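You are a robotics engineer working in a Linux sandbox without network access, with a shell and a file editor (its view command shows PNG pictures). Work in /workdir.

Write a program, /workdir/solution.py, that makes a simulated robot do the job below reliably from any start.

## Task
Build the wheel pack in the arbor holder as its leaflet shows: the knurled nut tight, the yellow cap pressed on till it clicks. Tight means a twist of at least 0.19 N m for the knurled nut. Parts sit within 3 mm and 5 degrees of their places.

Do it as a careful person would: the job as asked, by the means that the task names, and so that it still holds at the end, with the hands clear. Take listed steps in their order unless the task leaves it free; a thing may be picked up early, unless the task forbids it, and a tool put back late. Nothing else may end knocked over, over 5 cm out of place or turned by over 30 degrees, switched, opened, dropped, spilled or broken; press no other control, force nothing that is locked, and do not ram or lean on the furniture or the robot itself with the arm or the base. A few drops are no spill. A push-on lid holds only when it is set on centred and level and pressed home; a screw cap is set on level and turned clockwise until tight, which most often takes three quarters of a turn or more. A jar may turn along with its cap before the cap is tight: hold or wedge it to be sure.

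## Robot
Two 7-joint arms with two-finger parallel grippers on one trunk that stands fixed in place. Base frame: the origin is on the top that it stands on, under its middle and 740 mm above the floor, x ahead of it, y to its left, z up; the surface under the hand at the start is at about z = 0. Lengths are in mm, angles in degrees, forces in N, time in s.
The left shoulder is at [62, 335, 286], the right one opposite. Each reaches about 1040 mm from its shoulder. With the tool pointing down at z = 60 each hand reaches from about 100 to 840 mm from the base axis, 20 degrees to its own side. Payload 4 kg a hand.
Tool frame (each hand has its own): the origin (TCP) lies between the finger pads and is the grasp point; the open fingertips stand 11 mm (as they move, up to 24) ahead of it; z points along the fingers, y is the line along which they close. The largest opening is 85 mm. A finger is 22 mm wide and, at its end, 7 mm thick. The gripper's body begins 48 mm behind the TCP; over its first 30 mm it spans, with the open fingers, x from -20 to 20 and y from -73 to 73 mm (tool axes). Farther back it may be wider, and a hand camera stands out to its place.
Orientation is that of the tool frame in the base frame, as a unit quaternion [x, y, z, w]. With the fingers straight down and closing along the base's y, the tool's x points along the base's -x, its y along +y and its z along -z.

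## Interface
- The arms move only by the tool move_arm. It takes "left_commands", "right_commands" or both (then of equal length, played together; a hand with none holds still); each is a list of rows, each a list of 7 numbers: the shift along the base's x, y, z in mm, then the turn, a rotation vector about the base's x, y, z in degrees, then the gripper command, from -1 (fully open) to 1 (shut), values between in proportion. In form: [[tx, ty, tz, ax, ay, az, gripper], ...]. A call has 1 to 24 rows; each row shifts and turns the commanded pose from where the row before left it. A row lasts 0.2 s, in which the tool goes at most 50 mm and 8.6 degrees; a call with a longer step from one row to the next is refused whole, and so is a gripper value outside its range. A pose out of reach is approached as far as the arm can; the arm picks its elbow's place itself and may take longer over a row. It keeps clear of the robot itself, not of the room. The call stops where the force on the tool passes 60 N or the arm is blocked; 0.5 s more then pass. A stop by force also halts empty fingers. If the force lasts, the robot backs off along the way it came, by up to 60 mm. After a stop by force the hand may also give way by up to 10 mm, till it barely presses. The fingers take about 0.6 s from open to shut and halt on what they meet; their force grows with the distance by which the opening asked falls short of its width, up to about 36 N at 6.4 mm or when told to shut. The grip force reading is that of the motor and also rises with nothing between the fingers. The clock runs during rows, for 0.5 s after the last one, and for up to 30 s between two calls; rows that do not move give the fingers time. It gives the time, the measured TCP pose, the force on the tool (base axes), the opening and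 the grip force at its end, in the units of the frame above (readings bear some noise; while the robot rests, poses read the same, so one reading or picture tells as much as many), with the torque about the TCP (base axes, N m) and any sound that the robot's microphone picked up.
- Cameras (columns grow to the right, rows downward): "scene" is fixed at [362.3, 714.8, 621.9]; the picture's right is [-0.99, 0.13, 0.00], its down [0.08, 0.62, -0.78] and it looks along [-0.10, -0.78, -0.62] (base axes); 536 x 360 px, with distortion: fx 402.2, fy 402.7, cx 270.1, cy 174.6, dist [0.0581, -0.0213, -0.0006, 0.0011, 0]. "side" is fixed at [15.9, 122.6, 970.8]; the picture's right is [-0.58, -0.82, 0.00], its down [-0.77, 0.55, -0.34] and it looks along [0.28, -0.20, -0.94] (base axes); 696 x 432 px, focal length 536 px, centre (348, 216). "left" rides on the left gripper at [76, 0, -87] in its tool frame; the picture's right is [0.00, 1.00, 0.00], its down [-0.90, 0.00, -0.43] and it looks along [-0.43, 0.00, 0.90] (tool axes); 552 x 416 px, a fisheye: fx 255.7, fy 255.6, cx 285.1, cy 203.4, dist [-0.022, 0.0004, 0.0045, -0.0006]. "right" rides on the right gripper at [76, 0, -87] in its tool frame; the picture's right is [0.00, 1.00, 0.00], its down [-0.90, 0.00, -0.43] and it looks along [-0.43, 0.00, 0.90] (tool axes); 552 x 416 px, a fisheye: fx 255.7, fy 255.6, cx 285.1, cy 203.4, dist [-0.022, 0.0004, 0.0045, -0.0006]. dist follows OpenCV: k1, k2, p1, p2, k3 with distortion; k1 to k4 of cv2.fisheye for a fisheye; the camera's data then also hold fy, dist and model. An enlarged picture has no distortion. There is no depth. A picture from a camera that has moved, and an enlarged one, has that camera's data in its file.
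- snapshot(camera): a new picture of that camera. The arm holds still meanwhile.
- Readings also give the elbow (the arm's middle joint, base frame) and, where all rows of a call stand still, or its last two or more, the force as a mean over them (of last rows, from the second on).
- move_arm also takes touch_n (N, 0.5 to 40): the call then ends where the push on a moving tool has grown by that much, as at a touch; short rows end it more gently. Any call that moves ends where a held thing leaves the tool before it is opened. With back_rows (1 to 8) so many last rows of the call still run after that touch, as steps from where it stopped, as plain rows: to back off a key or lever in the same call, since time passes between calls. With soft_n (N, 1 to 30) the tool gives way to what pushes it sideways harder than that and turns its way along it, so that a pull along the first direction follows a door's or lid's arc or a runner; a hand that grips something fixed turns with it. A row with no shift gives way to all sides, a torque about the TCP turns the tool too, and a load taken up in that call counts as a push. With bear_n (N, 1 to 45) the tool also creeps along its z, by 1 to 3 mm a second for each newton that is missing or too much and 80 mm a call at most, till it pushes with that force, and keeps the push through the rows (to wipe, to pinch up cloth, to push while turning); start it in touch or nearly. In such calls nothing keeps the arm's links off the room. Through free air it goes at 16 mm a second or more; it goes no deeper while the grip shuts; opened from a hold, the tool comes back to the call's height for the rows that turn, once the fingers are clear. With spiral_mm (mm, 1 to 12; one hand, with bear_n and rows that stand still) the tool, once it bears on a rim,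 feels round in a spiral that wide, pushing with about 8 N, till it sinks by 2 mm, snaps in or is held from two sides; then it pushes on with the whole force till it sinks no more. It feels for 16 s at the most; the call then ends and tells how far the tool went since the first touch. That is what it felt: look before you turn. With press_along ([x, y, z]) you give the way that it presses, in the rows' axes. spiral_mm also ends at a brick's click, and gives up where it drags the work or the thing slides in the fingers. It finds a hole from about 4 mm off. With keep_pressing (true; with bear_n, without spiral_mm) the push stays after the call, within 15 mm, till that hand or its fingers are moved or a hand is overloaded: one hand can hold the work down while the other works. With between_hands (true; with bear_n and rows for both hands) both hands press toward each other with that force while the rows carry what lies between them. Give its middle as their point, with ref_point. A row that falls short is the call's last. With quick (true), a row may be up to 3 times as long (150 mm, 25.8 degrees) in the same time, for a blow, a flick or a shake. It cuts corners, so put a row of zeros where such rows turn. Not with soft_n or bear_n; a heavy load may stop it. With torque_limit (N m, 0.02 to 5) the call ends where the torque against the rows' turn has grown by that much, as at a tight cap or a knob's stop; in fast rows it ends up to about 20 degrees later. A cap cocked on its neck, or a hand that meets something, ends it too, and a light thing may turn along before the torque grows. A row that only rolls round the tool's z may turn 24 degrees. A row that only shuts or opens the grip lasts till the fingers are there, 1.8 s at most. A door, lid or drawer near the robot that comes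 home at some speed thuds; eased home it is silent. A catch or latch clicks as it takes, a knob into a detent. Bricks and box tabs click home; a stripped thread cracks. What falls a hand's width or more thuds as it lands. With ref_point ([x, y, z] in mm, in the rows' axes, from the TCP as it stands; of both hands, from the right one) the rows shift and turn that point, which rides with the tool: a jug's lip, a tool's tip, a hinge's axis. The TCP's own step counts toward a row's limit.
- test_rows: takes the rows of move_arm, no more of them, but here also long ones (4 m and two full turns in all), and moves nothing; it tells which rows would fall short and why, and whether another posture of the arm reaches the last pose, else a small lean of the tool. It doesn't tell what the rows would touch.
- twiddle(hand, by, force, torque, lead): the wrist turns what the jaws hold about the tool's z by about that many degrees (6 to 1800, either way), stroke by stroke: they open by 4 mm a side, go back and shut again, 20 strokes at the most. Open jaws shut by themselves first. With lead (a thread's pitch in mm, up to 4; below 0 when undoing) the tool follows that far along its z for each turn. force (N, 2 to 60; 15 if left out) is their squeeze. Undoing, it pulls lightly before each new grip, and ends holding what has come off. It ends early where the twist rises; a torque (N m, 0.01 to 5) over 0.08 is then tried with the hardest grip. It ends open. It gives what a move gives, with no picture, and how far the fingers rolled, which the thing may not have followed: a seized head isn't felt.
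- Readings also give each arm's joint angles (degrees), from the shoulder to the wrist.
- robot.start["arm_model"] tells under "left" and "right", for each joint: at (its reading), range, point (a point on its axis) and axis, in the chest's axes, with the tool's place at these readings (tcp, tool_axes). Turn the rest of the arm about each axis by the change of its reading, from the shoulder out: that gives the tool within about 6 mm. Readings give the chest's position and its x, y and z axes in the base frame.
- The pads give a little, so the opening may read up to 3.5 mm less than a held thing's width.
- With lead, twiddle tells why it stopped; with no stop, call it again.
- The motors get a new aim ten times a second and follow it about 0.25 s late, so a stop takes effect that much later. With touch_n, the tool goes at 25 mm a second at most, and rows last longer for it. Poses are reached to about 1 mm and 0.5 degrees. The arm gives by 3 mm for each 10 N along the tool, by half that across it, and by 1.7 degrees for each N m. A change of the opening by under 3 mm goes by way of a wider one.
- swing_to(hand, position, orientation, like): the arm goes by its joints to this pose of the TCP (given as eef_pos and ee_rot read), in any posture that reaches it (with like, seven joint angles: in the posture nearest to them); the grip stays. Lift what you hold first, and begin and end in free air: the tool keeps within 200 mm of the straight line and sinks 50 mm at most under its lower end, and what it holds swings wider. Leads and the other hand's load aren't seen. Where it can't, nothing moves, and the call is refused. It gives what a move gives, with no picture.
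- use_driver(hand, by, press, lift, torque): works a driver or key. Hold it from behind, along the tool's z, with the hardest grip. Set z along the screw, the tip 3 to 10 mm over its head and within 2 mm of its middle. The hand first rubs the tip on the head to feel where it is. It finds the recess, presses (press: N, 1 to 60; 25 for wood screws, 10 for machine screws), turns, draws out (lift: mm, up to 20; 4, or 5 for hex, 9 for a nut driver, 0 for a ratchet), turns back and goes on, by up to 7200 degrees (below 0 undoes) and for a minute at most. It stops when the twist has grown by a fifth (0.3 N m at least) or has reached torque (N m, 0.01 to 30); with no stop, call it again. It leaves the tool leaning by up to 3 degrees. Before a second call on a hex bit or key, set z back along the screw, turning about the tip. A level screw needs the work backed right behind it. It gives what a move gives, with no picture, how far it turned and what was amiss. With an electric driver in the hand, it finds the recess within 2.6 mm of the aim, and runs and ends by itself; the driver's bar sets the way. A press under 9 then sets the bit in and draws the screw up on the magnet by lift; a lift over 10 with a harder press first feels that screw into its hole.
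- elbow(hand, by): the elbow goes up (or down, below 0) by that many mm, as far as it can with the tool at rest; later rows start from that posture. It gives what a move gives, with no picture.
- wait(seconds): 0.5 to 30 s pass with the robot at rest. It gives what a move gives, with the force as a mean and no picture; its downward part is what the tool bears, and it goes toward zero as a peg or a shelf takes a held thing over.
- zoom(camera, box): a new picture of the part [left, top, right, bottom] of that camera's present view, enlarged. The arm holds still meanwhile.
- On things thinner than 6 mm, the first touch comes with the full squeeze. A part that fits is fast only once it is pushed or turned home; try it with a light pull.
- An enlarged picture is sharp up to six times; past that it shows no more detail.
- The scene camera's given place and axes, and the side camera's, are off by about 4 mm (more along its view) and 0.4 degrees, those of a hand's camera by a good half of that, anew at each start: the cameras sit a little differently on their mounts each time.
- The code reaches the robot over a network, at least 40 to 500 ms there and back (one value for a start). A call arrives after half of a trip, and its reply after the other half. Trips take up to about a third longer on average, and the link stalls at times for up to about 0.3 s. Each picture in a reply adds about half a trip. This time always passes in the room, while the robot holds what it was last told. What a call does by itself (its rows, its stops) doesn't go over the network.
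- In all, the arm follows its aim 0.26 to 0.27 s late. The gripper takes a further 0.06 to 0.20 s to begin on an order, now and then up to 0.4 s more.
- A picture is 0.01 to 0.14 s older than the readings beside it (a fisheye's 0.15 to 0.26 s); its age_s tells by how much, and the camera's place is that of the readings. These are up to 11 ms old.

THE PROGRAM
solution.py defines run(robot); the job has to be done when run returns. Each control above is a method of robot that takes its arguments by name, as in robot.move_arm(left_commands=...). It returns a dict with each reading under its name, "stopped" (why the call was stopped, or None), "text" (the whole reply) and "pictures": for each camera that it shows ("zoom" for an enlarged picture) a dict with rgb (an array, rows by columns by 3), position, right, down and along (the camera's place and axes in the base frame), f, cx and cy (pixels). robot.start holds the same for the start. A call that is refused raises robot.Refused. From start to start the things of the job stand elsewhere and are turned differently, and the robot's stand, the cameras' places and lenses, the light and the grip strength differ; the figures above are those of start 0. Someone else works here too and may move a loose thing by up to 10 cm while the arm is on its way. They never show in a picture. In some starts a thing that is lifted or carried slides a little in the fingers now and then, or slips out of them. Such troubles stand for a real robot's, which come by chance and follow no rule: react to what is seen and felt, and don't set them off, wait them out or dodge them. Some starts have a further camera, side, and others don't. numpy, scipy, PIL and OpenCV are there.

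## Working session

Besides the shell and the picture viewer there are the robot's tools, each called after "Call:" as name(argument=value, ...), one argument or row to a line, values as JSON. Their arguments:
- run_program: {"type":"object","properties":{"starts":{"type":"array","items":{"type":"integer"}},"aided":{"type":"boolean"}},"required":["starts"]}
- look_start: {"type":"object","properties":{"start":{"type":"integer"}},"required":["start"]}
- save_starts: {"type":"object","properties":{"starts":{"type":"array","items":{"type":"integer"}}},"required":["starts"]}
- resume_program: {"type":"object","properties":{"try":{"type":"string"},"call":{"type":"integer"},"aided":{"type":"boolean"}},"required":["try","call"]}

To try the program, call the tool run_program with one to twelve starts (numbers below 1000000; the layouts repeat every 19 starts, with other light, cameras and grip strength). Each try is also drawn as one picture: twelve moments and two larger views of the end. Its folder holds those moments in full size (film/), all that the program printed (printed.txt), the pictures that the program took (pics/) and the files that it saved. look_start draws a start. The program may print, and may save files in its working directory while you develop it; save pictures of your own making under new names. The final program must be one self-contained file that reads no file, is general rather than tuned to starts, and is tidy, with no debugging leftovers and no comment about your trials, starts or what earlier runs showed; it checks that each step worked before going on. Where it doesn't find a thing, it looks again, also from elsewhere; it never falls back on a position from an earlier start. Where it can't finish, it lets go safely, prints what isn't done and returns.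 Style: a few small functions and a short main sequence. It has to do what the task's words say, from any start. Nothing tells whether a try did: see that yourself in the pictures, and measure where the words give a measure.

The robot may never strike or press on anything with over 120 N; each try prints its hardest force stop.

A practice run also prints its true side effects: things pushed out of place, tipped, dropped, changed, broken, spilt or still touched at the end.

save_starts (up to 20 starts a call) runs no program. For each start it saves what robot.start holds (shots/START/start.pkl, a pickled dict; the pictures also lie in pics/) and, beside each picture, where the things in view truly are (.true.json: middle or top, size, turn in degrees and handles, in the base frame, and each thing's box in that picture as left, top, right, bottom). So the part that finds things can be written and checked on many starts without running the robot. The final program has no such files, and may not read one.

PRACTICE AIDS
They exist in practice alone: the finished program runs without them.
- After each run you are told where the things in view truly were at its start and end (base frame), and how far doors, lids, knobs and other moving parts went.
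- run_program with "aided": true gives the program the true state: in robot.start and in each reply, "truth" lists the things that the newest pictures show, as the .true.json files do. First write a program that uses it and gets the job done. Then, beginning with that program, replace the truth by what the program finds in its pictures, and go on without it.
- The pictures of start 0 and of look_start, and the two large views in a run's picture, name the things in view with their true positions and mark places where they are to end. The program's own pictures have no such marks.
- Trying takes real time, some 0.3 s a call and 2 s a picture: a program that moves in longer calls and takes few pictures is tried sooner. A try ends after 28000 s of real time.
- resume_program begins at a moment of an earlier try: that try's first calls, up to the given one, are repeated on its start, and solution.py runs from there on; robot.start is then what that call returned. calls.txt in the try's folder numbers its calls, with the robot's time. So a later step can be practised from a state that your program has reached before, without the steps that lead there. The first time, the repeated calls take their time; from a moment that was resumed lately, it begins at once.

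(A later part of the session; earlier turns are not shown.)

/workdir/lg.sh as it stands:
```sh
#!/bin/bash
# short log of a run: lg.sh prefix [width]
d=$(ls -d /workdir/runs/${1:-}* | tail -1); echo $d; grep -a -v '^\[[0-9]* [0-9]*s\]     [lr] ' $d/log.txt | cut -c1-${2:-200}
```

```bash
cd /workdir; ./lg.sh 018_start19 220 | head -220
```

```text
/workdir/runs/018_start19
[13 35s] holder [311.1  40.8  -0. ] 0.65
[22 62s] calib left [315.3  41.4   0. ] [ 0.   0.  -0.1] [-0.5 -2.8 -3.1  0.  -0.   0. ]
[34 95s] calib right [314.6  40.8   0. ] [0. 0. 0.] [ 1.1 -2.3  1.7  0.  -0.   0.1]
[92 176s] find cup wheel 0.43 [ 363.4 -178.3   35.2] tilt 13.3 yaw 73.9 TRUE [364.0, -177.0, 38.0] 0 87.0 25s
[92 176s] find wide wheel 0.82 [ 203.4 -174.8   30.1] tilt 0.7 yaw 88.8 TRUE [204.0, -175.0, 30.0] 0 87.0 2s
[92 176s] find narrow wheel 0.76 [ 286.4 -108.4   27.9] tilt 1.5 yaw 86.4 TRUE [287.0, -109.0, 28.0] 0 87.0 2s
[92 176s] find arbor 0.54 [286.7 215.8  21.1] tilt 91.1 yaw 44.4 TRUE [287.0, 215.0, 23.0] 91 0.0 10s
[92 176s] find blue spacer 0.70 [213.8 163.6  13.7] tilt 33.2 yaw 71.7 TRUE [214.0, 163.0, 15.0] 33 83.0 3s
[92 176s] find brass bush 0.72 [147.1 201.   12.9] tilt 1.0 yaw 12.8 TRUE [148.0, 200.0, 14.0] 0 54.0 2s
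[92 176s] find red spacer 0.70 [244.1 340.3  14.4] tilt 30.6 yaw 19.4 TRUE [244.0, 339.0, 16.0] 30 15.0 3s
[92 176s] find yellow cap 0.64 [ 224.5 -253.5    8.5] tilt 3.3 yaw 12.3 TRUE [225.0, -254.0, 9.0] 0 65.0 2s
[92 176s] find black spacer 0.76 [165.6  47.5  12.2] tilt 1.1 yaw 89.9 TRUE [166.0, 47.0, 12.0] 0 24.0 8s
[92 176s] find knurled nut 0.41 [297.4 554.8  37.9] tilt 94.2 yaw 87.6 TRUE [417.0, 78.0, 8.0] 0 52.0 5s
[148 281s] find cup wheel 0.60 [ 364.4 -176.1   36.8] tilt 0.6 yaw 77.7 TRUE [364.0, -177.0, 38.0] 0 87.0 12s
[148 281s] find wide wheel 0.73 [ 203.6 -174.    28.8] tilt 1.3 yaw 57.0 TRUE [204.0, -175.0, 30.0] 0 87.0 1s
[148 281s] find narrow wheel 0.69 [ 287.1 -107.6   27.3] tilt 2.9 yaw 3.1 TRUE [287.0, -109.0, 28.0] 0 87.0 1s
[148 281s] find arbor 0.41 [290.7 214.1  16.5] tilt 96.9 yaw 83.1 TRUE [287.0, 215.0, 23.0] 91 0.0 6s
[148 281s] find blue spacer 0.72 [215.  164.4  14.7] tilt 33.8 yaw 89.5 TRUE [214.0, 163.0, 15.0] 33 83.0 1s
[148 281s] find brass bush 0.77 [148.6 201.7  14. ] tilt 1.2 yaw 0.3 TRUE [148.0, 200.0, 14.0] 0 54.0 1s
[148 281s] find red spacer 0.72 [244.6 340.4  15.5] tilt 30.4 yaw 14.6 TRUE [244.0, 339.0, 16.0] 30 15.0 1s
[148 281s] find yellow cap 0.55 [ 224.5 -252.8    6.9] tilt 5.2 yaw 89.2 TRUE [225.0, -254.0, 9.0] 0 65.0 1s
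[148 281s] find black spacer 0.74 [166.4  48.6  11.7] tilt 1.2 yaw 14.5 TRUE [166.0, 47.0, 12.0] 0 24.0 4s
[148 281s] find knurled nut 0.40 [297.2 554.7  37.8] tilt 94.5 yaw 88.0 TRUE [417.0, 78.0, 8.0] 0 52.0 3s
[232 420s] find cup wheel 0.68 [ 363.3 -176.7   37.6] tilt 0.4 yaw 5.4 TRUE [364.0, -177.0, 38.0] 0 87.0 14s
[232 420s] find wide wheel 0.79 [ 203.5 -174.6   29.9] tilt 0.4 yaw 0.2 TRUE [204.0, -175.0, 30.0] 0 87.0 2s
[232 420s] find narrow wheel 0.72 [ 286.5 -108.2   28.2] tilt 0.5 yaw 23.9 TRUE [287.0, -109.0, 28.0] 0 87.0 1s
[232 420s] find arbor 0.37 [288.6 215.3  21.5] tilt 92.0 yaw 30.9 TRUE [287.0, 215.0, 23.0] 91 0.0 6s
[232 420s] find blue spacer 0.74 [214.1 163.3  15.4] tilt 34.1 yaw 53.3 TRUE [214.0, 163.0, 15.0] 33 83.0 1s
[232 420s] find brass bush 0.67 [147.3 200.8  13.3] tilt 0.6 yaw 87.4 TRUE [148.0, 200.0, 14.0] 0 54.0 1s
[232 420s] find red spacer 0.60 [244.6 340.2  15. ] tilt 30.3 yaw 62.0 TRUE [244.0, 339.0, 16.0] 30 15.0 2s
[232 420s] find yellow cap 0.62 [ 224.7 -253.4    8.7] tilt 4.2 yaw 51.7 TRUE [225.0, -254.0, 9.0] 0 65.0 2s
[232 420s] find black spacer 0.72 [165.8  47.5  12.7] tilt 0.9 yaw 41.5 TRUE [166.0, 47.0, 12.0] 0 24.0 5s
[232 420s] find knurled nut 0.30 [ 492.  -140.9   20.7] tilt 76.7 yaw 90.0 TRUE [417.0, 78.0, 8.0] 0 52.0 4s
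[240 472s] survey FAILED the knurled nut was not found
[240 472s] move_aside FAILED the knurled nut was not found
[240 472s] free_hand None
[298 557s] find cup wheel 0.61 [ 364.5 -176.    36.4] tilt 0.5 yaw 87.5 TRUE [364.0, -177.0, 38.0] 0 87.0 9s
[298 557s] find wide wheel 0.72 [ 203.6 -174.    29. ] tilt 1.3 yaw 54.1 TRUE [204.0, -175.0, 30.0] 0 87.0 1s
[298 557s] find narrow wheel 0.73 [ 287.2 -107.5   27.9] tilt 1.9 yaw 39.3 TRUE [287.0, -109.0, 28.0] 0 87.0 1s
[298 557s] find arbor 0.41 [290.6 214.1  16.6] tilt 96.6 yaw 78.9 TRUE [287.0, 215.0, 23.0] 91 0.0 5s
[298 557s] find blue spacer 0.71 [214.9 164.3  14.4] tilt 33.8 yaw 0.2 TRUE [214.0, 163.0, 15.0] 33 83.0 1s
[298 557s] find brass bush 0.77 [148.4 201.6  13.7] tilt 1.0 yaw 88.3 TRUE [148.0, 200.0, 14.0] 0 54.0 1s
[298 557s] find red spacer 0.73 [244.6 340.4  15.2] tilt 30.6 yaw 13.6 TRUE [244.0, 339.0, 16.0] 30 15.0 1s
[298 557s] find yellow cap 0.57 [ 224.5 -253.     6.1] tilt 4.2 yaw 89.6 TRUE [225.0, -254.0, 9.0] 0 65.0 1s
[298 557s] find black spacer 0.73 [166.6  48.5  12.2] tilt 1.2 yaw 76.1 TRUE [166.0, 47.0, 12.0] 0 24.0 4s
[298 557s] find knurled nut 0.49 [297.5 554.7  37.9] tilt 94.3 yaw 0.3 TRUE [417.0, 78.0, 8.0] 0 52.0 3s
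[298 557s] ===== fit arbor real 635s mem 750
[355 662s] find cup wheel 0.67 [ 363.5 -176.7   37.3] tilt 0.5 yaw 2.4 TRUE [364.0, -177.0, 38.0] 0 87.0 11s
[355 662s] find wide wheel 0.81 [ 203.2 -174.7   29.9] tilt 0.9 yaw 51.3 TRUE [204.0, -175.0, 30.0] 0 87.0 1s
[355 662s] find narrow wheel 0.76 [ 286.3 -108.3   27.7] tilt 1.7 yaw 0.5 TRUE [287.0, -109.0, 28.0] 0 87.0 1s
[355 662s] find arbor 0.53 [286.7 215.6  21. ] tilt 91.5 yaw 31.5 TRUE [287.0, 215.0, 23.0] 91 0.0 5s
[355 662s] find blue spacer 0.67 [213.9 163.6  13.9] tilt 32.2 yaw 88.2 TRUE [214.0, 163.0, 15.0] 33 83.0 1s
[355 662s] find brass bush 0.72 [147.3 200.9  13.2] tilt 1.1 yaw 88.6 TRUE [148.0, 200.0, 14.0] 0 54.0 1s
[355 662s] find red spacer 0.68 [244.2 340.   14.9] tilt 31.2 yaw 89.2 TRUE [244.0, 339.0, 16.0] 30 15.0 1s
[355 662s] find yellow cap 0.64 [ 224.4 -253.6    8.5] tilt 3.3 yaw 50.9 TRUE [225.0, -254.0, 9.0] 0 65.0 1s
[355 662s] find black spacer 0.75 [165.7  47.5  12.6] tilt 1.2 yaw 26.3 TRUE [166.0, 47.0, 12.0] 0 24.0 3s
[355 662s] find knurled nut 0.41 [297.4 554.3  38.9] tilt 94.6 yaw 89.8 TRUE [417.0, 78.0, 8.0] 0 52.0 3s
[355 662s] plan arbor right cost 19.5 lean -90 tcp [  3.7 -21.1  92. ] open 31.8 z [-16.  -3. -99.] x [   1. -100.    3.] 4.8s
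[355 662s] plan arbor left cost 6.9 lean 70 tcp [-4.  22.6 28.4] open 31.8 z [-15. -37. -92.] x [ -6.  93. -36.] 4.0s
[364 709s] inspect arbor 0.52 [287.2 216.5  21.9] tilt 90.7 yaw 1.3 TRUE [287.0, 215.0, 23.0] 91 0.0
[364 709s] plan arbor left cost 9.3 lean -90 tcp [ 18.6 -10.7  60. ] open 31.8 z [  -7.   -1. -100.] x [   1. -100.    1.] 3.4s
[374 740s] gripped hover score 0.67 shift [ 0.5 -0.3  0. ]
[378 746s] hold [59.3 -0.3 25.4] axis [-100.     0.3   -2. ] score 0.61 change 4.1 [289.1 218.  170.3] tilt 89.4 yaw 88.9 TRUE [289.0, 216.0, 173.0] 90 0.0
[383 760s] hold [61.5 -0.4 23.4] axis [-100.     0.1   -1.9] score 0.60 change 3.0 [317.9  42.8 150.2] tilt 0.4 yaw 0.1 TRUE [319.0, 43.0, 150.0] 1 1.0
[388 770s] hold [61.6 -0.3 23.1] axis [-100.    -0.1   -1.7] score 0.62 change 0.7 [317.2  40.4 153.5] tilt 0.1 yaw 89.7 TRUE [318.0, 41.0, 154.0] 1 0.0
[388 770s] over; place [315.3  41.4  58. ]
[395 780s] slid, short 0.3
[406 805s] seat True 0.57 0.57 [-0.   0.1 -1.1] [315.3  41.5 112.9] tilt 0.0 yaw 89.9 TRUE [315.0, 40.0, 114.0] 0 1.0
[466 891s] find cup wheel 0.63 [ 364.2 -176.    36.8] tilt 0.6 yaw 17.1 TRUE [364.0, -177.0, 38.0] 0 87.0 9s
[466 891s] find wide wheel 0.76 [ 203.6 -174.    28.9] tilt 1.2 yaw 3.5 TRUE [204.0, -175.0, 30.0] 0 87.0 1s
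[466 891s] find narrow wheel 0.74 [ 287.1 -107.6   27.6] tilt 1.4 yaw 49.1 TRUE [287.0, -109.0, 28.0] 0 87.0 1s
[466 891s] find blue spacer 0.73 [214.9 164.3  14.7] tilt 33.7 yaw 0.0 TRUE [214.0, 163.0, 15.0] 33 83.0 1s
[466 891s] find brass bush 0.77 [148.6 201.5  14. ] tilt 1.2 yaw 12.3 TRUE [148.0, 200.0, 14.0] 0 54.0 1s
[466 891s] find red spacer 0.72 [244.7 340.4  14.9] tilt 30.6 yaw 12.4 TRUE [244.0, 339.0, 16.0] 30 15.0 1s
[466 891s] find yellow cap 0.60 [ 223.6 -253.     6.1] tilt 12.5 yaw 10.5 TRUE [225.0, -254.0, 9.0] 0 65.0 1s
[466 891s] find black spacer 0.74 [166.5  48.5  12. ] tilt 1.1 yaw 12.7 TRUE [166.0, 47.0, 12.0] 0 24.0 4s
[466 891s] find knurled nut 0.29 [298.9 554.8  38.1] tilt 87.9 yaw 85.2 TRUE [417.0, 78.0, 8.0] 0 52.0 3s
[550 1027s] find cup wheel 0.67 [ 363.5 -176.8   37.1] tilt 0.7 yaw 4.2 TRUE [364.0, -177.0, 38.0] 0 87.0 12s
[550 1027s] find wide wheel 0.79 [ 203.6 -174.6   30.6] tilt 0.8 yaw 30.3 TRUE [204.0, -175.0, 30.0] 0 87.0 2s
[550 1027s] find narrow wheel 0.73 [ 286.5 -108.4   28.3] tilt 0.5 yaw 87.3 TRUE [287.0, -109.0, 28.0] 0 87.0 1s
[550 1027s] find blue spacer 0.75 [213.9 163.4  15. ] tilt 34.2 yaw 53.9 TRUE [214.0, 163.0, 15.0] 33 83.0 1s
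[550 1027s] find brass bush 0.66 [147.3 200.6  13.4] tilt 0.6 yaw 86.7 TRUE [148.0, 200.0, 14.0] 0 54.0 1s
[550 1027s] find red spacer 0.60 [244.7 340.3  14.5] tilt 30.4 yaw 87.6 TRUE [244.0, 339.0, 16.0] 30 15.0 2s
[550 1027s] find yellow cap 0.62 [ 224.8 -253.3    9.3] tilt 4.2 yaw 52.2 TRUE [225.0, -254.0, 9.0] 0 65.0 2s
[550 1027s] find black spacer 0.71 [165.6  47.4  12.3] tilt 1.0 yaw 12.8 TRUE [166.0, 47.0, 12.0] 0 24.0 5s
[550 1027s] find knurled nut 0.28 [518.3 494.1  33.4] tilt 73.1 yaw 1.4 TRUE [417.0, 78.0, 8.0] 0 52.0 4s
[558 1078s] survey FAILED the knurled nut was not found
[558 1078s] move_aside FAILED the knurled nut was not found
[558 1078s] free_hand None
[617 1162s] find cup wheel 0.61 [ 364.5 -176.    36.4] tilt 0.4 yaw 2.0 TRUE [364.0, -177.0, 38.0] 0 87.0 11s
[617 1162s] find wide wheel 0.72 [ 203.8 -174.    29.2] tilt 1.1 yaw 15.2 TRUE [204.0, -175.0, 30.0] 0 87.0 1s
[617 1162s] find narrow wheel 0.72 [ 287.3 -107.6   28.1] tilt 1.7 yaw 38.4 TRUE [287.0, -109.0, 28.0] 0 87.0 1s
[617 1162s] find blue spacer 0.74 [214.8 164.3  14.4] tilt 33.7 yaw 60.0 TRUE [214.0, 163.0, 15.0] 33 83.0 1s
[617 1162s] find brass bush 0.77 [148.5 201.6  13.8] tilt 1.1 yaw 89.8 TRUE [148.0, 200.0, 14.0] 0 54.0 1s
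[617 1162s] find red spacer 0.73 [244.6 340.4  15.4] tilt 30.3 yaw 11.7 TRUE [244.0, 339.0, 16.0] 30 15.0 1s
[617 1162s] find yellow cap 0.61 [ 223.4 -252.8    5.7] tilt 13.9 yaw 6.1 TRUE [225.0, -254.0, 9.0] 0 65.0 1s
[617 1162s] find black spacer 0.73 [166.4  48.5  11.6] tilt 1.2 yaw 11.6 TRUE [166.0, 47.0, 12.0] 0 24.0 4s
[617 1162s] find knurled nut 0.39 [297.1 554.4  38.3] tilt 94.9 yaw 88.2 TRUE [417.0, 78.0, 8.0] 0 52.0 3s
[701 1298s] find cup wheel 0.69 [ 363.3 -176.6   36.8] tilt 0.7 yaw 89.0 TRUE [364.0, -177.0, 38.0] 0 87.0 12s
[701 1298s] find wide wheel 0.79 [ 203.7 -174.7   30.2] tilt 0.7 yaw 25.6 TRUE [204.0, -175.0, 30.0] 0 87.0 1s
[701 1298s] find narrow wheel 0.70 [ 286.5 -108.2   28.1] tilt 0.4 yaw 0.9 TRUE [287.0, -109.0, 28.0] 0 87.0 1s
[701 1298s] find blue spacer 0.76 [213.9 163.4  14.9] tilt 33.8 yaw 59.3 TRUE [214.0, 163.0, 15.0] 33 83.0 1s
[701 1298s] find brass bush 0.70 [147.3 200.7  13.3] tilt 0.7 yaw 87.6 TRUE [148.0, 200.0, 14.0] 0 54.0 1s
[701 1298s] find red spacer 0.63 [244.2 340.4  14.2] tilt 30.6 yaw 30.3 TRUE [244.0, 339.0, 16.0] 30 15.0 1s
[701 1298s] find yellow cap 0.62 [ 224.9 -253.3    9.5] tilt 3.7 yaw 0.3 TRUE [225.0, -254.0, 9.0] 0 65.0 1s
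[701 1298s] find black spacer 0.69 [165.8  47.4  12.5] tilt 1.6 yaw 64.0 TRUE [166.0, 47.0, 12.0] 0 24.0 4s
[701 1298s] find knurled nut 0.35 [491.4 223.9  20.3] tilt 77.2 yaw 86.8 TRUE [417.0, 78.0, 8.0] 0 52.0 4s
[709 1350s] survey FAILED the knurled nut was not found
[709 1350s] move_aside FAILED the knurled nut was not found
[709 1350s] free_hand None
[768 1433s] find cup wheel 0.62 [ 364.3 -176.1   36.7] tilt 0.4 yaw 81.1 TRUE [364.0, -177.0, 38.0] 0 87.0 10s
[768 1433s] find wide wheel 0.75 [ 203.8 -174.    29.2] tilt 1.0 yaw 9.0 TRUE [204.0, -175.0, 30.0] 0 87.0 1s
[768 1433s] find narrow wheel 0.75 [ 287.2 -107.6   27.8] tilt 1.8 yaw 55.3 TRUE [287.0, -109.0, 28.0] 0 87.0 1s
[768 1433s] find blue spacer 0.73 [214.8 164.3  14.4] tilt 33.8 yaw 72.7 TRUE [214.0, 163.0, 15.0] 33 83.0 1s
[768 1433s] find brass bush 0.77 [148.4 201.6  13.7] tilt 1.1 yaw 86.3 TRUE [148.0, 200.0, 14.0] 0 54.0 1s
[768 1433s] find red spacer 0.72 [244.7 340.4  15.4] tilt 30.4 yaw 13.7 TRUE [244.0, 339.0, 16.0] 30 15.0 1s
[768 1433s] find yellow cap 0.60 [ 223.3 -252.9    6.2] tilt 13.9 yaw 7.6 TRUE [225.0, -254.0, 9.0] 0 65.0 1s
[768 1433s] find black spacer 0.74 [166.4  48.4  11.9] tilt 1.3 yaw 89.5 TRUE [166.0, 47.0, 12.0] 0 24.0 4s
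[768 1433s] find knurled nut 0.29 [298.8 554.5  38.4] tilt 88.5 yaw 80.0 TRUE [417.0, 78.0, 8.0] 0 52.0 3s
[852 1571s] find cup wheel 0.68 [ 363.3 -176.7   37.5] tilt 0.6 yaw 4.4 TRUE [364.0, -177.0, 38.0] 0 87.0 12s
[852 1571s] find wide wheel 0.78 [ 203.6 -174.8   30.4] tilt 0.3 yaw 79.0 TRUE [204.0, -175.0, 30.0] 0 87.0 1s
[852 1571s] find narrow wheel 0.72 [ 286.5 -108.3   28.2] tilt 0.6 yaw 44.2 TRUE [287.0, -109.0, 28.0] 0 87.0 1s
[852 1571s] find blue spacer 0.74 [214.  163.4  14.9] tilt 34.2 yaw 53.1 TRUE [214.0, 163.0, 15.0] 33 83.0 1s
[852 1571s] find brass bush 0.69 [147.3 200.7  13.3] tilt 0.6 yaw 87.1 TRUE [148.0, 200.0, 14.0] 0 54.0 1s
[852 1571s] find red spacer 0.64 [244.2 340.2  14. ] tilt 30.4 yaw 15.4 TRUE [244.0, 339.0, 16.0] 30 15.0 1s
[852 1571s] find yellow cap 0.60 [ 224.8 -253.5    9.3] tilt 4.2 yaw 51.2 TRUE [225.0, -254.0, 9.0] 0 65.0 2s
[852 1571s] find black spacer 0.70 [165.6  47.5  12.3] tilt 0.9 yaw 89.5 TRUE [166.0, 47.0, 12.0] 0 24.0 5s
[852 1571s] find knurled nut 0.31 [ 492.2 -141.7   20.3] tilt 76.8 yaw 88.8 TRUE [417.0, 78.0, 8.0] 0 52.0 4s
[860 1622s] survey FAILED the knurled nut was not found
[860 1622s] move_aside FAILED the knurled nut was not found
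[860 1622s] free_hand None
[861 1624s] ===== fit blue spacer real 1815s mem 775
[861 1624s] plan blue spacer left cost 2.7 lean 40 tcp [-9.4 -0.  18.7] open 44 z [-31.  11. -94.] x [-73. -67.  16.] 1.2s
[868 1636s] inspect blue spacer 0.76 [215.2 164.3  14.4] tilt 33.8 yaw 75.9 TRUE [214.0, 163.0, 15.0] 33 83.0
[868 1636s] plan blue spacer left cost 2.7 lean 40 tcp [-9.4 -0.  18.7] open 44 z [-33.  11. -94.] x [-73. -66.  17.] 1.1s
[880 1668s] gripped hover score 0.77 shift [-0.1 -0.1  0. ]
[884 1675s] hold [-5.5  0.3 19.5] axis [ 65.5   0.2 -75.6] score 0.63 change 1.1 [214.9 165.4 253.7] tilt 34.3 yaw 29.2 TRUE [214.0, 164.0, 254.0] 34 82.0
[890 1694s] hold [-9.1 -0.4 25.7] axis [ 75.   -0.  -66.1] score 0.31 change 9.2 [314.8  43.4 216.8] tilt 7.9 yaw 44.8 TRUE [315.0, 43.0, 225.0] 1 5.0
[895 1700s] hold [-7.7 -0.1 23.8] axis [ 71.3   0.1 -70.1] score 0.36 change 3.5 [315.4  40.7 226.4] tilt 2.9 yaw 44.8 TRUE [315.0, 40.0, 232.0] 8 5.0
[900 1706s] hold [-3.9 -0.4 19.8] axis [ 68.7  -0.1 -72.7] score 0.59 change 6.3 [315.8  41.4 229.5] tilt 2.3 yaw 44.8 TRUE [316.0, 41.0, 230.0] 6 5.0
[905 1712s] hold [-3.9 -0.8 20.1] axis [ 64.2  -0.  -76.7] score 0.63 change 2.0 [313.9  40.8 223.8] tilt 3.4 yaw 44.9 TRUE [314.0, 40.0, 224.0] 3 5.0
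[905 1712s] over; place [315.3  41.4  79.5]
[917 1732s] slid, short 0.1
[926 1754s] seat True 0.54 0.54 [ 0.6  0.4 -0.5] [315.9  41.8  71. ] tilt 0.0 yaw 89.9 TRUE [315.0, 40.0, 72.0] 0 0.0
[926 1754s] ===== fit wide wheel real 1950s mem 775
[926 1754s] plan wide wheel left cost 2.2 lean 40 tcp [-6.5 -0.   7.7] open 72 z [-61. -21. -77.] x [-73. -25.  64.] 2.0s
[934 1779s] inspect wide wheel 0.75 [ 204.2 -173.9   29.7] tilt 0.1 yaw 78.4 TRUE [204.0, -175.0, 30.0] 0 87.0
[934 1779s] plan wide wheel left cost 2.2 lean 40 tcp [-6.5 -0.   7.7] open 72 z [-61. -20. -76.] x [-73. -24.  64.] 2.1s
[945 1814s] gripped hover score 0.78 shift [ 0.3 -0.2  0. ]
[949 1821s] hold [0.  0.9 9.7] axis [ 64.4   0.  -76.5] score 0.68 change 1.3 [ 205.  -174.3  252.7] tilt 0.5 yaw 18.5 TRUE [204.0, -176.0, 253.0] 1 87.0
[957 1843s] hold [ 0.9 -0.4 10.8] axis [ 57.   -0.1 -82.2] score 0.30 change 3.1 [315.4  43.4 220.9] tilt 5.2 yaw 60.0 TRUE [315.0, 43.0, 222.0] 0 39.0
[962 1850s] hold [ 2.1 -0.6 10.8] axis [ 63.5  -0.  -77.3] score 0.60 change 2.8 [316.4  41.3 222.5] tilt 5.0 yaw 59.5 TRUE [316.0, 40.0, 223.0] 6 39.0
[962 1850s] over; place [315.3  41.4 101. ]
[971 1866s] slid, short -0.4
[980 1887s] seat True 0.62 0.62 [ 0.5  0.2 -0.6] [315.9  41.6  84.4] tilt 0.0 yaw 89.9 TRUE [315.0, 40.0, 85.0] 0 43.0
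[980 1887s] ===== fit black spacer real 2070s mem 775
[980 1887s] plan black spacer right cost 2.3 lean 30 tcp [-7.3 -0.  18.7] open 44 z [-42.  25. -87.] x [-75.  44.  49.] 3.2s
[990 1912s] inspect black spacer 0.76 [165.4  48.   11.6] tilt 0.2 yaw 87.0 TRUE [166.0, 47.0, 12.0] 0 24.0
[990 1912s] plan black spacer right cost 1.9 lean -0 tcp [ 0.   0.  23.6] open 44 z [  -0.    0. -100.] x [-45.  89.   0.] 2.0s
[996 1935s] grip FAILED the black spacer has moved
[996 1935s] pick FAILED the black spacer has moved
[996 1935s] fit FAILED the black spacer has moved
[996 1935s] free_hand None
[997 1939s] ===== fit black spacer real 2111s mem 775
[997 1939s] plan black spacer right cost 1.9 lean -0 tcp [ 0.   0.  23.6] open 44 z [  -0.    0. -100.] x [ 45. -89.  -0.] 2.1s
[1004 1954s] inspect FAILED the black spacer is no longer where it was
[1004 1954s] pick FAILED the black spacer is no longer where it was
[1004 1954s] fit FAILED the black spacer is no longer where it was
[1004 1954s] free_hand None
[1005 1956s] ===== fit black spacer real 2125s mem 775
[1013 1975s] seat False 0.02 0.00 [ 0.3 -0.2  2.6] [314.8  40.6 105.6] tilt 0.0 yaw 0.0 TRUE [174.0, -21.0, 12.0] 0 22.0
[1071 2056s] find cup wheel 0.66 [ 363.4 -176.6   37.6] tilt 0.4 yaw 0.3 TRUE [364.0, -177.0, 38.0] 0 87.0 8s
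[1071 2056s] find narrow wheel 0.76 [ 286.4 -108.4   28.2] tilt 1.4 yaw 41.8 TRUE [287.0, -109.0, 28.0] 0 87.0 1s
[1071 2056s] find brass bush 0.76 [147.2 201.   13.1] tilt 1.0 yaw 12.4 TRUE [148.0, 200.0, 14.0] 0 54.0 1s
[1071 2056s] find red spacer 0.71 [244.1 340.2  14.8] tilt 30.7 yaw 68.6 TRUE [244.0, 339.0, 16.0] 30 15.0 1s
[1071 2056s] find yellow cap 0.61 [ 224.5 -253.4    9.1] tilt 3.2 yaw 0.3 TRUE [225.0, -254.0, 9.0] 0 65.0 1s
[1071 2056s] find black spacer 0.76 [173.7 -20.8  12.2] tilt 1.1 yaw 0.5 TRUE [174.0, -21.0, 12.0] 0 22.0 3s
[1071 2056s] find knurled nut 0.45 [297.4 554.6  38.2] tilt 94.2 yaw 88.2 TRUE [417.0, 78.0, 8.0] 0 52.0 2s
[1071 2056s] plan black spacer left cost 2.3 lean -0 tcp [ 0.   0.  23.6] open 44 z [   1.   -1. -100.] x [ 65. -76.   2.] 2.6s
[1079 2097s] inspect black spacer 0.74 [174.6 -19.5  11.8] tilt 0.1 yaw 0.0 TRUE [174.0, -21.0, 12.0] 0 22.0
[1079 2097s] plan black spacer left cost 2.1 lean -0 tcp [ 0.   0.  23.6] open 44 z [  -0.    0. -100.] x [   0. -100.   -0.] 2.4s
[1090 2124s] gripped hover score 0.80 shift [-0.2 -0.   0. ]
[1094 2131s] hold [-0.  -0.6 23. ] axis [  -0.2   -0.  -100. ] score 0.65 change 1.0 [175.1 -19.1 251.7] tilt 0.1 yaw 89.9 TRUE [175.0, -21.0, 252.0] 0 21.0
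[1099 2138s] hold [ 0.6 -1.  23. ] axis [  -0.1    0.  -100. ] score 0.62 change 1.2 [316.4  40.2 226.8] tilt 0.1 yaw 44.8 TRUE [316.0, 39.0, 227.0] 0 66.0
[1099 2138s] over; place [315.3  41.4 139. ]
[1105 2149s] slid, short 0.7
[1114 2166s] seat True 0.54 0.54 [ 0.5  0.2 -0.4] [315.8  41.6 102.6] tilt 0.0 yaw 89.9 TRUE [315.0, 40.0, 103.0] 0 59.0
[1114 2166s] ===== fit narrow wheel real 2322s mem 775
[1114 2166s] plan narrow wheel left cost 1.2 lean -0 tcp [ 0.   0.  16.2] open 62 z [  -2.   -0. -100.] x [-100.   -3.    2.] 0.5s
[1121 2180s] inspect narrow wheel 0.78 [ 287.5 -107.6   27.6] tilt 0.2 yaw 0.2 TRUE [287.0, -109.0, 28.0] 0 87.0
[1121 2180s] plan narrow wheel left cost 1.2 lean -0 tcp [ 0.   0.  16.2] open 62 z [  -0.    0. -100.] x [ 34. -94.  -0.] 0.5s
[1131 2204s] gripped hover score 0.83 shift [-0.1  0.1  0. ]
[1135 2211s] hold [-0.5 -0.8 15.7] axis [   0.5   -0.  -100. ] score 0.61 change 0.5 [ 287.8 -106.6  245. ] tilt 0.4 yaw 20.2 TRUE [287.0, -108.0, 245.0] 1 88.0
[1140 2218s] hold [ 0.  -1.1 15.9] axis [   0.7   -0.  -100. ] score 0.65 change 1.2 [315.7  41.5 219.6] tilt 0.3 yaw 44.9 TRUE [315.0, 40.0, 220.0] 1 22.0
[1140 2218s] over; place [315.3  41.4 147. ]
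[1145 2227s] slid, short -0.1
[1154 2244s] seat True 0.61 0.61 [ 0.4 -0.2 -0.4] [315.7  41.2 118.6] tilt 0.0 yaw 89.9 TRUE [315.0, 40.0, 119.0] 0 30.0
[1154 2244s] ===== fit red spacer real 2403s mem 775
[1154 2244s] plan red spacer right cost 3.1 lean 48 tcp [-10.9  -0.   21.8] open 44 z [-28.  25. -93.] x [-24.  92.  32.] 1.7s
[1166 2270s] inspect red spacer 0.82 [243.9 339.8  15.3] tilt 30.3 yaw 14.0 TRUE [244.0, 339.0, 16.0] 30 15.0
[1166 2270s] plan red spacer right cost 2.4 lean 48 tcp [-10.9  -0.   21.8] open 44 z [-16.  29. -94.] x [-13.  94.  31.] 1.2s
[1175 2299s] gripped hover score 0.87 shift [-0.4  0.1  0. ]
[1179 2306s] hold [-9.1 -0.7 22.1] axis [ 73.7   0.1 -67.6] score 0.80 change 1.6 [242.9 339.8 254.8] tilt 29.8 yaw 14.0 TRUE [244.0, 339.0, 255.0] 30 15.0
[1186 2323s] hold [-10.1  -0.7  21.2] axis [ 74.7  -0.3 -66.5] score 0.65 change 1.9 [312.   41.  224.1] tilt 0.9 yaw 60.0 TRUE [312.0, 40.0, 224.0] 0 61.0
[1186 2323s] over; place [314.6  40.8 132. ]
[1194 2337s] slid, short 0.2
[1204 2362s] seat True 0.61 0.61 [ 0.3 -0.5 -0.2] [314.9  40.4 131.8] tilt 0.0 yaw 0.0 TRUE [315.0, 40.0, 132.0] 0 61.0
[1204 2362s] ===== fit cup wheel real 2506s mem 775
[1204 2362s] plan cup wheel left cost 0.9 lean -0 tcp [ 0.   0.  19.8] open 85.0 z [  -1.   -0. -100.] x [-98. -18.   1.] 0.7s
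[1216 2397s] inspect cup wheel 0.55 [ 364.4 -176.1   36.6] tilt 0.5 yaw 87.6 TRUE [364.0, -177.0, 38.0] 0 87.0
[1216 2397s] plan cup wheel left cost 0.4 lean -0 tcp [ 0.   0.  19.8] open 85.0 z [  -1.   -1. -100.] x [-67. -74.   1.] 0.5s
[1227 2429s] gripped hover score 0.48 shift [0.3 0.1 0. ]
[1231 2436s] hold [-0.8  0.4 20.7] axis [   2.8    0.  -100. ] score 0.46 change 1.4 [ 364.3 -174.9  254.4] tilt 1.2 yaw 47.7 TRUE [363.0, -177.0, 256.0] 0 87.0
[1236 2446s] hold [-0.3 -1.3 21. ] axis [   3.1    0.  -100. ] score 0.44 change 1.3 [317.   41.8 229.5] tilt 0.3 yaw 45.3 TRUE [317.0, 40.0, 231.0] 1 85.0
[1236 2446s] over; place [315.3  41.4 155. ]
[1241 2455s] slid, short 0.2
[1250 2470s] seat True 0.47 0.47 [ 0.4 -0.5 -0.6] [315.7  40.9 154.4] tilt 0.0 yaw 89.9 TRUE [315.0, 40.0, 155.0] 0 84.0
[1250 2470s] ===== fit brass bush real 2598s mem 775
[1250 2470s] plan brass bush right cost 1.6 lean -0 tcp [ 0.   0.  19.6] open 44 z [   2.   -1. -100.] x [ 38. -92.   1.] 1.4s
```

```bash
cd /workdir; ./lg.sh 018_start19 200 | tail -n +221 | grep -v '\] find \(cup\|wide\|narrow\|blue\|red\|black\|brass\)' | head -120
```

```text
[1261 2496s] inspect brass bush 0.74 [147.4 200.9  13.6] tilt 0.3 yaw 10.5 TRUE [148.0, 200.0, 14.0] 0 54.0
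[1261 2496s] plan brass bush right cost 0.9 lean -0 tcp [ 0.   0.  19.6] open 44 z [  -0.   -0. -100.] x [ 35. -94.  -0.] 0.8s
[1273 2522s] gripped hover score 0.86 shift [ 0.4 -0.5  0. ]
[1277 2530s] hold [ 0.3 -0.3 18.4] axis [   0.1    0.  -100. ] score 0.65 change 0.5 [147.9 199.8 254.8] tilt 0.2 yaw 20.5 TRUE [148.0, 200.0, 255.0] 0 54.0
[1277 2530s] bring_over FAILED the brass bush needs another grip
[1277 2530s] insert FAILED the brass bush needs another grip
[1277 2530s] fit FAILED the brass bush needs another grip
[1277 2530s] free_hand brass bush
[1282 2556s] ===== fit brass bush real 2665s mem 775
[1282 2556s] plan brass bush right cost 0.1 lean -0 tcp [ 0.   0.  19.6] open 44 z [  -0.    1. -100.] x [17. 99.  1.] 0.6s
[1290 2578s] inspect brass bush 0.82 [421.   87.7  29.8] tilt 0.1 yaw 60.2 TRUE [421.0, 87.0, 30.0] 0 4.0
[1290 2578s] plan brass bush right cost 0.1 lean -0 tcp [ 0.   0.  19.6] open 44 z [   0.    0. -100.] x [34. 94.  0.] 0.6s
[1300 2608s] gripped hover score 0.81 shift [-0.1  0.1  0. ]
[1304 2615s] hold [-0.9 -0.9 20.1] axis [   0.5    0.  -100. ] score 0.72 change 1.1 [419.7  87.9 255. ] tilt 0.3 yaw 70.2 TRUE [420.0, 87.0, 255.0] 0 4.0
[1309 2621s] hold [-1.  -1.1 20.5] axis [   0.5    0.  -100. ] score 0.69 change 1.2 [315.3  41.  229.2] tilt 0.4 yaw 60.4 TRUE [316.0, 40.0, 230.0] 0 84.0
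[1309 2621s] over; place [314.6  40.8 177. ]
[1313 2629s] slid, short -0.2
[1322 2647s] seat True 0.76 0.76 [-0.2 -0.1 -0.4] [314.4  40.8 160.6] tilt 0.0 yaw 0.0 TRUE [315.0, 40.0, 161.0] 0 80.0
[1322 2647s] ===== fit knurled nut real 2734s mem 775
[1322 2647s] plan None 3.9s
[1322 2647s] plan None 3.7s
[1335 2683s] inspect FAILED the knurled nut is no longer where it was
[1335 2683s] pick FAILED the knurled nut is no longer where it was
[1335 2683s] fit FAILED the knurled nut is no longer where it was
[1335 2683s] free_hand None
[1336 2684s] ===== fit knurled nut real 2769s mem 775
[1393 2763s] find yellow cap 0.61 [ 224.6 -252.9    6.8] tilt 3.4 yaw 88.7 TRUE [225.0, -254.0, 9.0] 0 65.0 2s
[1393 2763s] find knurled nut 0.48 [297.2 554.8  37.1] tilt 94.3 yaw 88.3 TRUE [417.0, 78.0, 8.0] 0 52.0 3s
[1393 2763s] plan None 3.9s
[1393 2763s] plan None 3.8s
[1405 2805s] inspect FAILED the knurled nut is no longer where it was
[1405 2805s] pick FAILED the knurled nut is no longer where it was
[1405 2805s] fit FAILED the knurled nut is no longer where it was
[1405 2805s] free_hand None
[1406 2807s] ===== fit knurled nut real 2893s mem 775
[1464 2885s] find yellow cap 0.58 [ 224.5 -252.9    6.1] tilt 3.9 yaw 89.6 TRUE [225.0, -254.0, 9.0] 0 65.0 2s
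[1464 2885s] find knurled nut 0.63 [416.9  79.2   7.9] tilt 3.9 yaw 82.3 TRUE [417.0, 78.0, 8.0] 0 52.0 3s
[1464 2885s] plan knurled nut right cost 0.4 lean -0 tcp [ 0.   0.  19.4] open 46 z [  -7.   -2. -100.] x [97. 21. -7.] 0.5s
[1473 2918s] inspect knurled nut 0.69 [416.5  78.9   8.1] tilt 0.7 yaw 83.7 TRUE [417.0, 78.0, 8.0] 0 52.0
[1473 2918s] plan knurled nut right cost 0.3 lean -0 tcp [ 0.   0.  19.4] open 46 z [   1.   -0. -100.] x [ 96. -28.   1.] 0.5s
[1484 2946s] gripped hover score 0.72 shift [0.4 0.  0. ]
[1488 2953s] hold [-0.3 -0.8 19.6] axis [   2.    0. -100.] score 0.54 change 1.3 [415.4  79.  248.4] tilt 0.3 yaw 73.7 TRUE [415.0, 78.0, 248.0] 0 53.0
[1493 2962s] hold [ 1.  -0.9 18.9] axis [   1.     0.1 -100. ] score 0.60 change 2.1 [314.3  42.  225. ] tilt 0.7 yaw 59.9 TRUE [315.0, 41.0, 224.0] 0 39.0
[1493 2962s] over; place [314.6  40.8 194. ]
[1503 2978s] slid, short 0.3
[1512 2996s] seat True 0.69 0.69 [ 0.1 -0.2  0. ] [314.6  40.6 194. ] tilt 0.0 yaw 0.0 TRUE [315.0, 40.0, 194.0] 0 43.0
[1512 2996s] ===== tighten knurled nut real 3106s mem 775
[1531 3219s] seat True 0.67 0.67 [-0.1 -0.1 -0.7] [314.5  40.7 183.3] tilt 0.0 yaw 0.0 TRUE [315.0, 40.0, 184.0] 0 37.0
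[1531 3219s] ===== fit yellow cap real 3414s mem 775
[1531 3219s] plan yellow cap left cost 3.2 lean -0 tcp [ 0.   0.  23.5] open 31.0 z [  -6.   -3. -100.] x [35. 94. -5.] 1.6s
[1544 3255s] inspect yellow cap 0.67 [ 225.4 -252.6    9.3] tilt 1.9 yaw 89.6 TRUE [225.0, -254.0, 9.0] 0 65.0
[1544 3255s] plan yellow cap left cost 1.3 lean -0 tcp [ 0.   0.  20.5] open 31.0 z [  -3.    0. -100.] x [ 34. -94.  -1.] 0.5s
[1556 3289s] gripped hover score 0.70 shift [ 0.1 -0.2  0. ]
[1560 3296s] hold [-0.4 -0.5 21.8] axis [   2.2   -0.  -100. ] score 0.48 change 1.0 [ 224.9 -251.4  249.5] tilt 2.8 yaw 19.5 TRUE [225.0, -253.0, 249.0] 0 65.0
[1565 3304s] hold [-2.5  0.  25.2] axis [  6.2   0.1 -99.8] score 0.32 change 4.4 [314.   42.  222.3] tilt 1.9 yaw 44.9 TRUE [316.0, 40.0, 226.0] 3 1.0
[1570 3310s] hold [ 0.2 -0.7 21.6] axis [  8.2   0.  -99.7] score 0.41 change 5.2 [317.7  40.  229.3] tilt 0.8 yaw 44.8 TRUE [318.0, 39.0, 229.0] 5 1.0
[1575 3316s] hold [-9.7 -0.5 33.6] axis [ 18.2  -0.1 -98.3] score 0.32 change 17.0 [309.7  47.5 211.8] tilt 5.5 yaw 44.9 TRUE [316.0, 41.0, 224.0] 6 1.0
[1580 3322s] hold [-23.3  -1.   47.3] axis [ 65.6   0.2 -75.5] score 0.37 change 27.9 [308.8  50.2 209.4] tilt 30.2 yaw 45.2 TRUE [321.0, 36.0, 239.0] 12 0.0
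[1580 3322s] bring_over FAILED the yellow cap keeps sliding in the fingers
[1580 3322s] insert FAILED the yellow cap keeps sliding in the fingers
[1580 3322s] fit FAILED the yellow cap keeps sliding in the fingers
[1580 3322s] free_hand yellow cap
[1587 3348s] ===== fit yellow cap real 3581s mem 775
[1587 3348s] plan yellow cap left cost 2.5 lean 15 tcp [-4.  -0.  19.9] open 31.0 z [  9. -24. -97.] x [ 34. -90.  26.] 1.2s
[1594 3360s] inspect yellow cap 0.63 [ 285.  -339.2    8.8] tilt 85.6 yaw 57.9 TRUE [284.0, -341.0, 10.0] 90 60.0
[1594 3360s] plan yellow cap left cost 5.4 lean 70 tcp [-20.2  -0.   12.3] open 31.0 z [-13. -23. -96.] x [ 48.  84. -27.] 1.3s
[1610 3406s] gripped hover score 0.66 shift [-0.2 -0.2  0. ]
[1614 3413s] hold [-5.3 -0.4 22.2] axis [ 95.9   0.  -28.4] score 0.50 change 2.7 [ 282.8 -338.9  250.5] tilt 89.1 yaw 71.0 TRUE [283.0, -340.0, 251.0] 90 59.0
[1622 3439s] hold [-8.2  0.2 21.8] axis [ 93.9  -0.1 -34.5] score 0.48 change 3.9 [315.9  42.1 222.6] tilt 3.6 yaw 60.1 TRUE [316.0, 42.0, 224.0] 1 27.0
[1625 3442s]     REFUSED swing_to it found no way there; nothing moved
[1625 3442s] bring_over FAILED swing_to was refused: it found no way there; nothing moved
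[1625 3442s] insert FAILED swing_to was refused: it found no way there; nothing moved
[1625 3442s] fit FAILED swing_to was refused: it found no way there; nothing moved
[1625 3442s] free_hand yellow cap
[1633 3471s] ===== fit yellow cap real 3723s mem 775
[1633 3471s] plan yellow cap left cost 2.3 lean 48 tcp [-11.5  -0.   18.3] open 31.0 z [-19. -33. -92.] x [-46. -80.  38.] 0.9s
[1640 3483s] inspect yellow cap 0.51 [ 293.4 -323.9   10.7] tilt 16.4 yaw 50.6 TRUE [294.0, -324.0, 9.0] 0 28.0
[1640 3483s] plan yellow cap left cost 1.4 lean 15 tcp [-4.  -0.  19.9] open 31.0 z [ 10. -12. -99.] x [84. 53.  2.] 0.4s
[1653 3524s] gripped hover score 0.55 shift [0.1 0.1 0. ]
[1657 3531s] hold [-4.5  0.  26. ] axis [ 11.4   0.  -99.3] score 0.29 change 9.5 [ 292.  -325.1  244.4] tilt 10.3 yaw 31.4 TRUE [295.0, -323.0, 250.0] 4 27.0
[1663 3542s] hold [-10.7  -0.4  31.5] axis [ 20.    0.3 -98. ] score 0.34 change 9.7 [310.5  45.8 218.4] tilt 4.8 yaw 44.7 TRUE [316.0, 40.0, 230.0] 7 39.0
[1668 3549s] hold [-9.9 -0.3 30.6] axis [ 20.4   0.  -97.9] score 0.35 change 1.3 [315.   41.2 225.5] tilt 0.3 yaw 44.8 TRUE [320.0, 36.0, 237.0] 12 39.0
[1668 3549s] over; place [315.3  41.4 205. ]
[1672 3554s] slid, short -0.0
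[1681 3571s] seat False 0.06 0.00 [-0.3  0.4 -1.5] [315.   41.7 203.5] tilt 0.0 yaw 89.9 TRUE [473.0, -18.0, 9.0] 90 87.0
[1681 3571s] fit FAILED the yellow cap is not on its seat
[1681 3571s] free_hand None
[1682 3572s] ===== fit yellow cap real 3844s mem 775
[1689 3584s] seat False 0.11 0.00 [ 0.9 -0.1  1.9] [316.2  41.3 206.9] tilt 0.0 yaw 89.9 TRUE [473.0, -18.0, 9.0] 90 87.0
[1749 3669s] find yellow cap 0.47 [473.3 -16.2  13.7] tilt 90.4 yaw 62.5 TRUE [473.0, -18.0, 9.0] 90 87.0 2s
[1749 3669s] plan None 1.7s
[1749 3669s] plan yellow cap right cost 6.3 lean -90 tcp [15.5  0.  -7. ] open 31.0 z [  -1.   -1. -100.] x [-100.    2.    1.] 3.9s
[1757 3703s] inspect yellow cap 0.64 [472.7 -17.6   9.6] tilt 89.2 yaw 0.7 TRUE [473.0, -18.0, 9.0] 90 87.0
[1757 3703s] plan None 1.8s
[1757 3703s] plan None 3.0s
[1757 3703s] pick FAILED there is no room to grip the yellow cap
[1757 3703s] fit FAILED there is no room to grip the yellow cap
[1757 3703s] free_hand None
[1758 3710s] ===== fit yellow cap real 4006s mem 775
[1766 3727s] seat False 0.13 0.00 [ 1.2  0.5 -2.7] [315.7  41.3 202.3] tilt 0.0 yaw 0.0 TRUE [473.0, -18.0, 9.0] 90 87.0
[1825 3809s] find yellow cap 0.45 [472.6 -17.2  15.1] tilt 90.3 yaw 49.1 TRUE [473.0, -18.0, 9.0] 90 87.0 2s
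[1825 3809s] plan None 1.8s
[1825 3809s] plan yellow cap left cost 6.2 lean -90 tcp [15.5  0.  -7. ] open 31.0 z [  -0.   -1. -100.] x [-100.    4.    0.] 3.7s
[1832 3832s] inspect yellow cap 0.68 [473.5 -17.    9.1] tilt 89.3 yaw 3.0 TRUE [473.0, -18.0, 9.0] 90 87.0
[1832 3832s] plan None 1.6s
[1832 3832s] plan None 2.9s
[1832 3832s] pick FAILED there is no room to grip the yellow cap
[1832 3832s] fit FAILED there is no room to grip the yellow cap
[1832 3832s] free_hand None
[1833 3838s] ===== fit yellow cap real 4147s mem 775
[1840 3853s] seat False 0.15 0.01 [ 0.7  1.1 -2.9] [316.   42.5 202.1] tilt 0.0 yaw 89.9 TRUE [473.0, -18.0, 9.0] 90 87.0
[1900 3937s] find yellow cap 0.48 [473.3 -16.2  14.2] tilt 90.8 yaw 41.9 TRUE [473.0, -18.0, 9.0] 90 87.0 2s
[1900 3937s] plan None 1.8s
[1900 3937s] plan yellow cap right cost 7.5 lean -90 tcp [21.5  0.  -7. ] open 31.0 z [  -1.   -1. -100.] x [-100.    3.    1.] 4.3s
[1908 3972s] inspect yellow cap 0.66 [472.7 -17.7   9.2] tilt 89.2 yaw 21.0 TRUE [473.0, -18.0, 9.0] 90 87.0
[1908 3972s] plan None 2.0s
[1908 3972s] plan None 3.6s
[1908 3972s] pick FAILED there is no room to grip the yellow cap
[1908 3972s] fit FAILED there is no room to grip the yellow cap
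[1908 3972s] free_hand None
```

```bash
cd /workdir; ./lg.sh 018_start32 200 | grep -v '\] find \(cup\|wide\|narrow\|blue\|red\|black\|brass\|yellow\)' | head -120; ls runs/018_start19/fit_* | wc -l
```

```text
/workdir/runs/018_start32
[11 31s] holder [315.1  -7.5   0. ] 0.65
[20 60s] calib left [315. -10.   0.] [0.  0.  0.1] [ 2.3 -0.5  2.   0.   0.1 -0.1]
[30 92s] calib right [315.1  -9.1   0. ] [0.  0.  0.1] [-0.1  0.1 -2.3  0.   0.  -0.1]
[89 184s] find arbor 0.56 [543.8 250.3  18.7] tilt 97.2 yaw 65.2 TRUE [545.0, 250.0, 17.0] 97 4.0 10s
[89 184s] find knurled nut 0.30 [298.4 502.7  40.4] tilt 88.2 yaw 1.2 TRUE [401.0, 55.0, 8.0] 0 12.0 7s
[89 184s] plan brass bush right cost 1.6 lean 15 tcp [-3.8 -0.  25.1] open 44 z [ 16. -22. -96.] x [ 48.  87. -12.] 1.0s
[146 295s] find arbor 0.62 [544.1 250.   17.6] tilt 97.2 yaw 0.6 TRUE [545.0, 250.0, 17.0] 97 4.0 5s
[146 295s] find knurled nut 0.31 [298.1 502.9  38.8] tilt 84.3 yaw 87.7 TRUE [401.0, 55.0, 8.0] 0 12.0 3s
[230 447s] find arbor 0.51 [543.8 250.6  18.2] tilt 97.2 yaw 44.6 TRUE [545.0, 250.0, 17.0] 97 4.0 7s
[230 447s] find knurled nut 0.27 [502.  575.7  38.1] tilt 83.0 yaw 2.0 TRUE [401.0, 55.0, 8.0] 0 12.0 3s
[238 500s] survey FAILED the knurled nut was not found
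[238 500s] move_aside FAILED the knurled nut was not found
[238 500s] free_hand None
[296 589s] find arbor 0.62 [544.  249.8  18. ] tilt 97.2 yaw 88.9 TRUE [545.0, 250.0, 17.0] 97 4.0 4s
[296 589s] find knurled nut 0.37 [299.9 503.1  39.6] tilt 86.3 yaw 88.8 TRUE [401.0, 55.0, 8.0] 0 12.0 3s
[380 741s] find arbor 0.54 [543.5 250.3  18.7] tilt 97.0 yaw 58.0 TRUE [545.0, 250.0, 17.0] 97 4.0 5s
[380 741s] find knurled nut 0.29 [517.8 442.4  35.6] tilt 71.7 yaw 1.3 TRUE [401.0, 55.0, 8.0] 0 12.0 3s
[388 794s] survey FAILED the knurled nut was not found
[388 794s] move_aside FAILED the knurled nut was not found
[388 794s] free_hand None
[446 884s] find arbor 0.62 [544.  249.9  17.7] tilt 97.2 yaw 76.3 TRUE [545.0, 250.0, 17.0] 97 4.0 5s
[446 884s] find knurled nut 0.31 [298.5 503.2  39.9] tilt 88.3 yaw 3.5 TRUE [401.0, 55.0, 8.0] 0 12.0 3s
[530 1036s] find arbor 0.51 [543.7 250.6  18.2] tilt 97.2 yaw 48.5 TRUE [545.0, 250.0, 17.0] 97 4.0 7s
[530 1036s] find knurled nut 0.28 [517.6 442.7  36.3] tilt 71.9 yaw 1.5 TRUE [401.0, 55.0, 8.0] 0 12.0 4s
[538 1089s] survey FAILED the knurled nut was not found
[538 1089s] move_aside FAILED the knurled nut was not found
[538 1089s] free_hand None
[539 1091s] ===== fit arbor real 1156s mem 775
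[539 1091s] plan None 6.0s
[539 1091s] plan arbor left cost 9.0 lean -110 tcp [ 17.4 -10.1  26.7] open 31.8 z [ 18. -42. -89.] x [-98.  -3. -19.] 8.3s
[548 1121s] inspect arbor 0.56 [544.5 250.6  16.6] tilt 97.0 yaw 3.5 TRUE [545.0, 250.0, 17.0] 97 4.0
[548 1121s] plan None 5.6s
[548 1121s] plan arbor left cost 9.1 lean -110 tcp [ 10.1 -17.4  26.7] open 31.8 z [ 19. -44. -88.] x [-98.  -4. -19.] 8.0s
[559 1163s] gripped hover score 0.63 shift [ 0.4 -1.   0. ]
[561 1168s] measure_hold FAILED the arbor slipped out
[561 1168s] pick FAILED the arbor slipped out
[561 1168s] fit FAILED the arbor slipped out
[561 1168s] free_hand arbor
[564 1173s] ===== fit arbor real 1255s mem 775
[572 1193s] seat False 0.04 0.04 [0.1 0.1 0.6] [315.1  -9.9 114.6] tilt 0.0 yaw 0.1 TRUE [554.0, 215.0, 17.0] 97 66.0
[630 1283s] find arbor 0.54 [553.5 215.3  17.6] tilt 97.1 yaw 2.3 TRUE [554.0, 215.0, 17.0] 97 66.0 5s
[630 1283s] find knurled nut 0.41 [299.7 502.9  39.1] tilt 93.4 yaw 3.1 TRUE [401.0, 55.0, 8.0] 0 12.0 3s
[630 1283s] plan None 4.6s
[630 1283s] plan arbor left cost 9.8 lean -110 tcp [ 17.4 -10.1  26.7] open 31.8 z [ 27. -45. -85.] x [-95. -24. -18.] 5.8s
[643 1349s] inspect arbor 0.45 [553.8 216.2  16.6] tilt 97.1 yaw 5.6 TRUE [554.0, 215.0, 17.0] 97 66.0
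[643 1349s] plan None 4.1s
[643 1349s] plan arbor left cost 10.3 lean -110 tcp [18.9 -6.9 26.7] open 31.8 z [ 28. -50. -82.] x [-95. -26. -17.] 5.5s
[653 1387s] gripped hover score 0.66 shift [ 0.5 -1.   0. ]
[657 1393s] hold [31.9 -0.2 11.1] axis [-92.6  -0.2  37.7] score 0.48 change 1.8 [554.4 213.8 164. ] tilt 98.9 yaw 60.2 TRUE [554.0, 216.0, 167.0] 97 67.0
[657 1393s] fit FAILED the arbor needs another grip
[657 1393s] free_hand arbor
[658 1395s] free_hand FAILED the left arm finds no free way
[658 1395s] free_hand arbor
[659 1396s] free_hand FAILED the left arm finds no free way
[659 1396s] free_hand None
[660 1398s] {'swing_to': [239, 521.1000000000001], 'wait': [194, 181.90000000000015], 'zoom': [194, 254.60000000000045], 'move_arm': [33, 153.99999999999997]} 346.88562779
127
```

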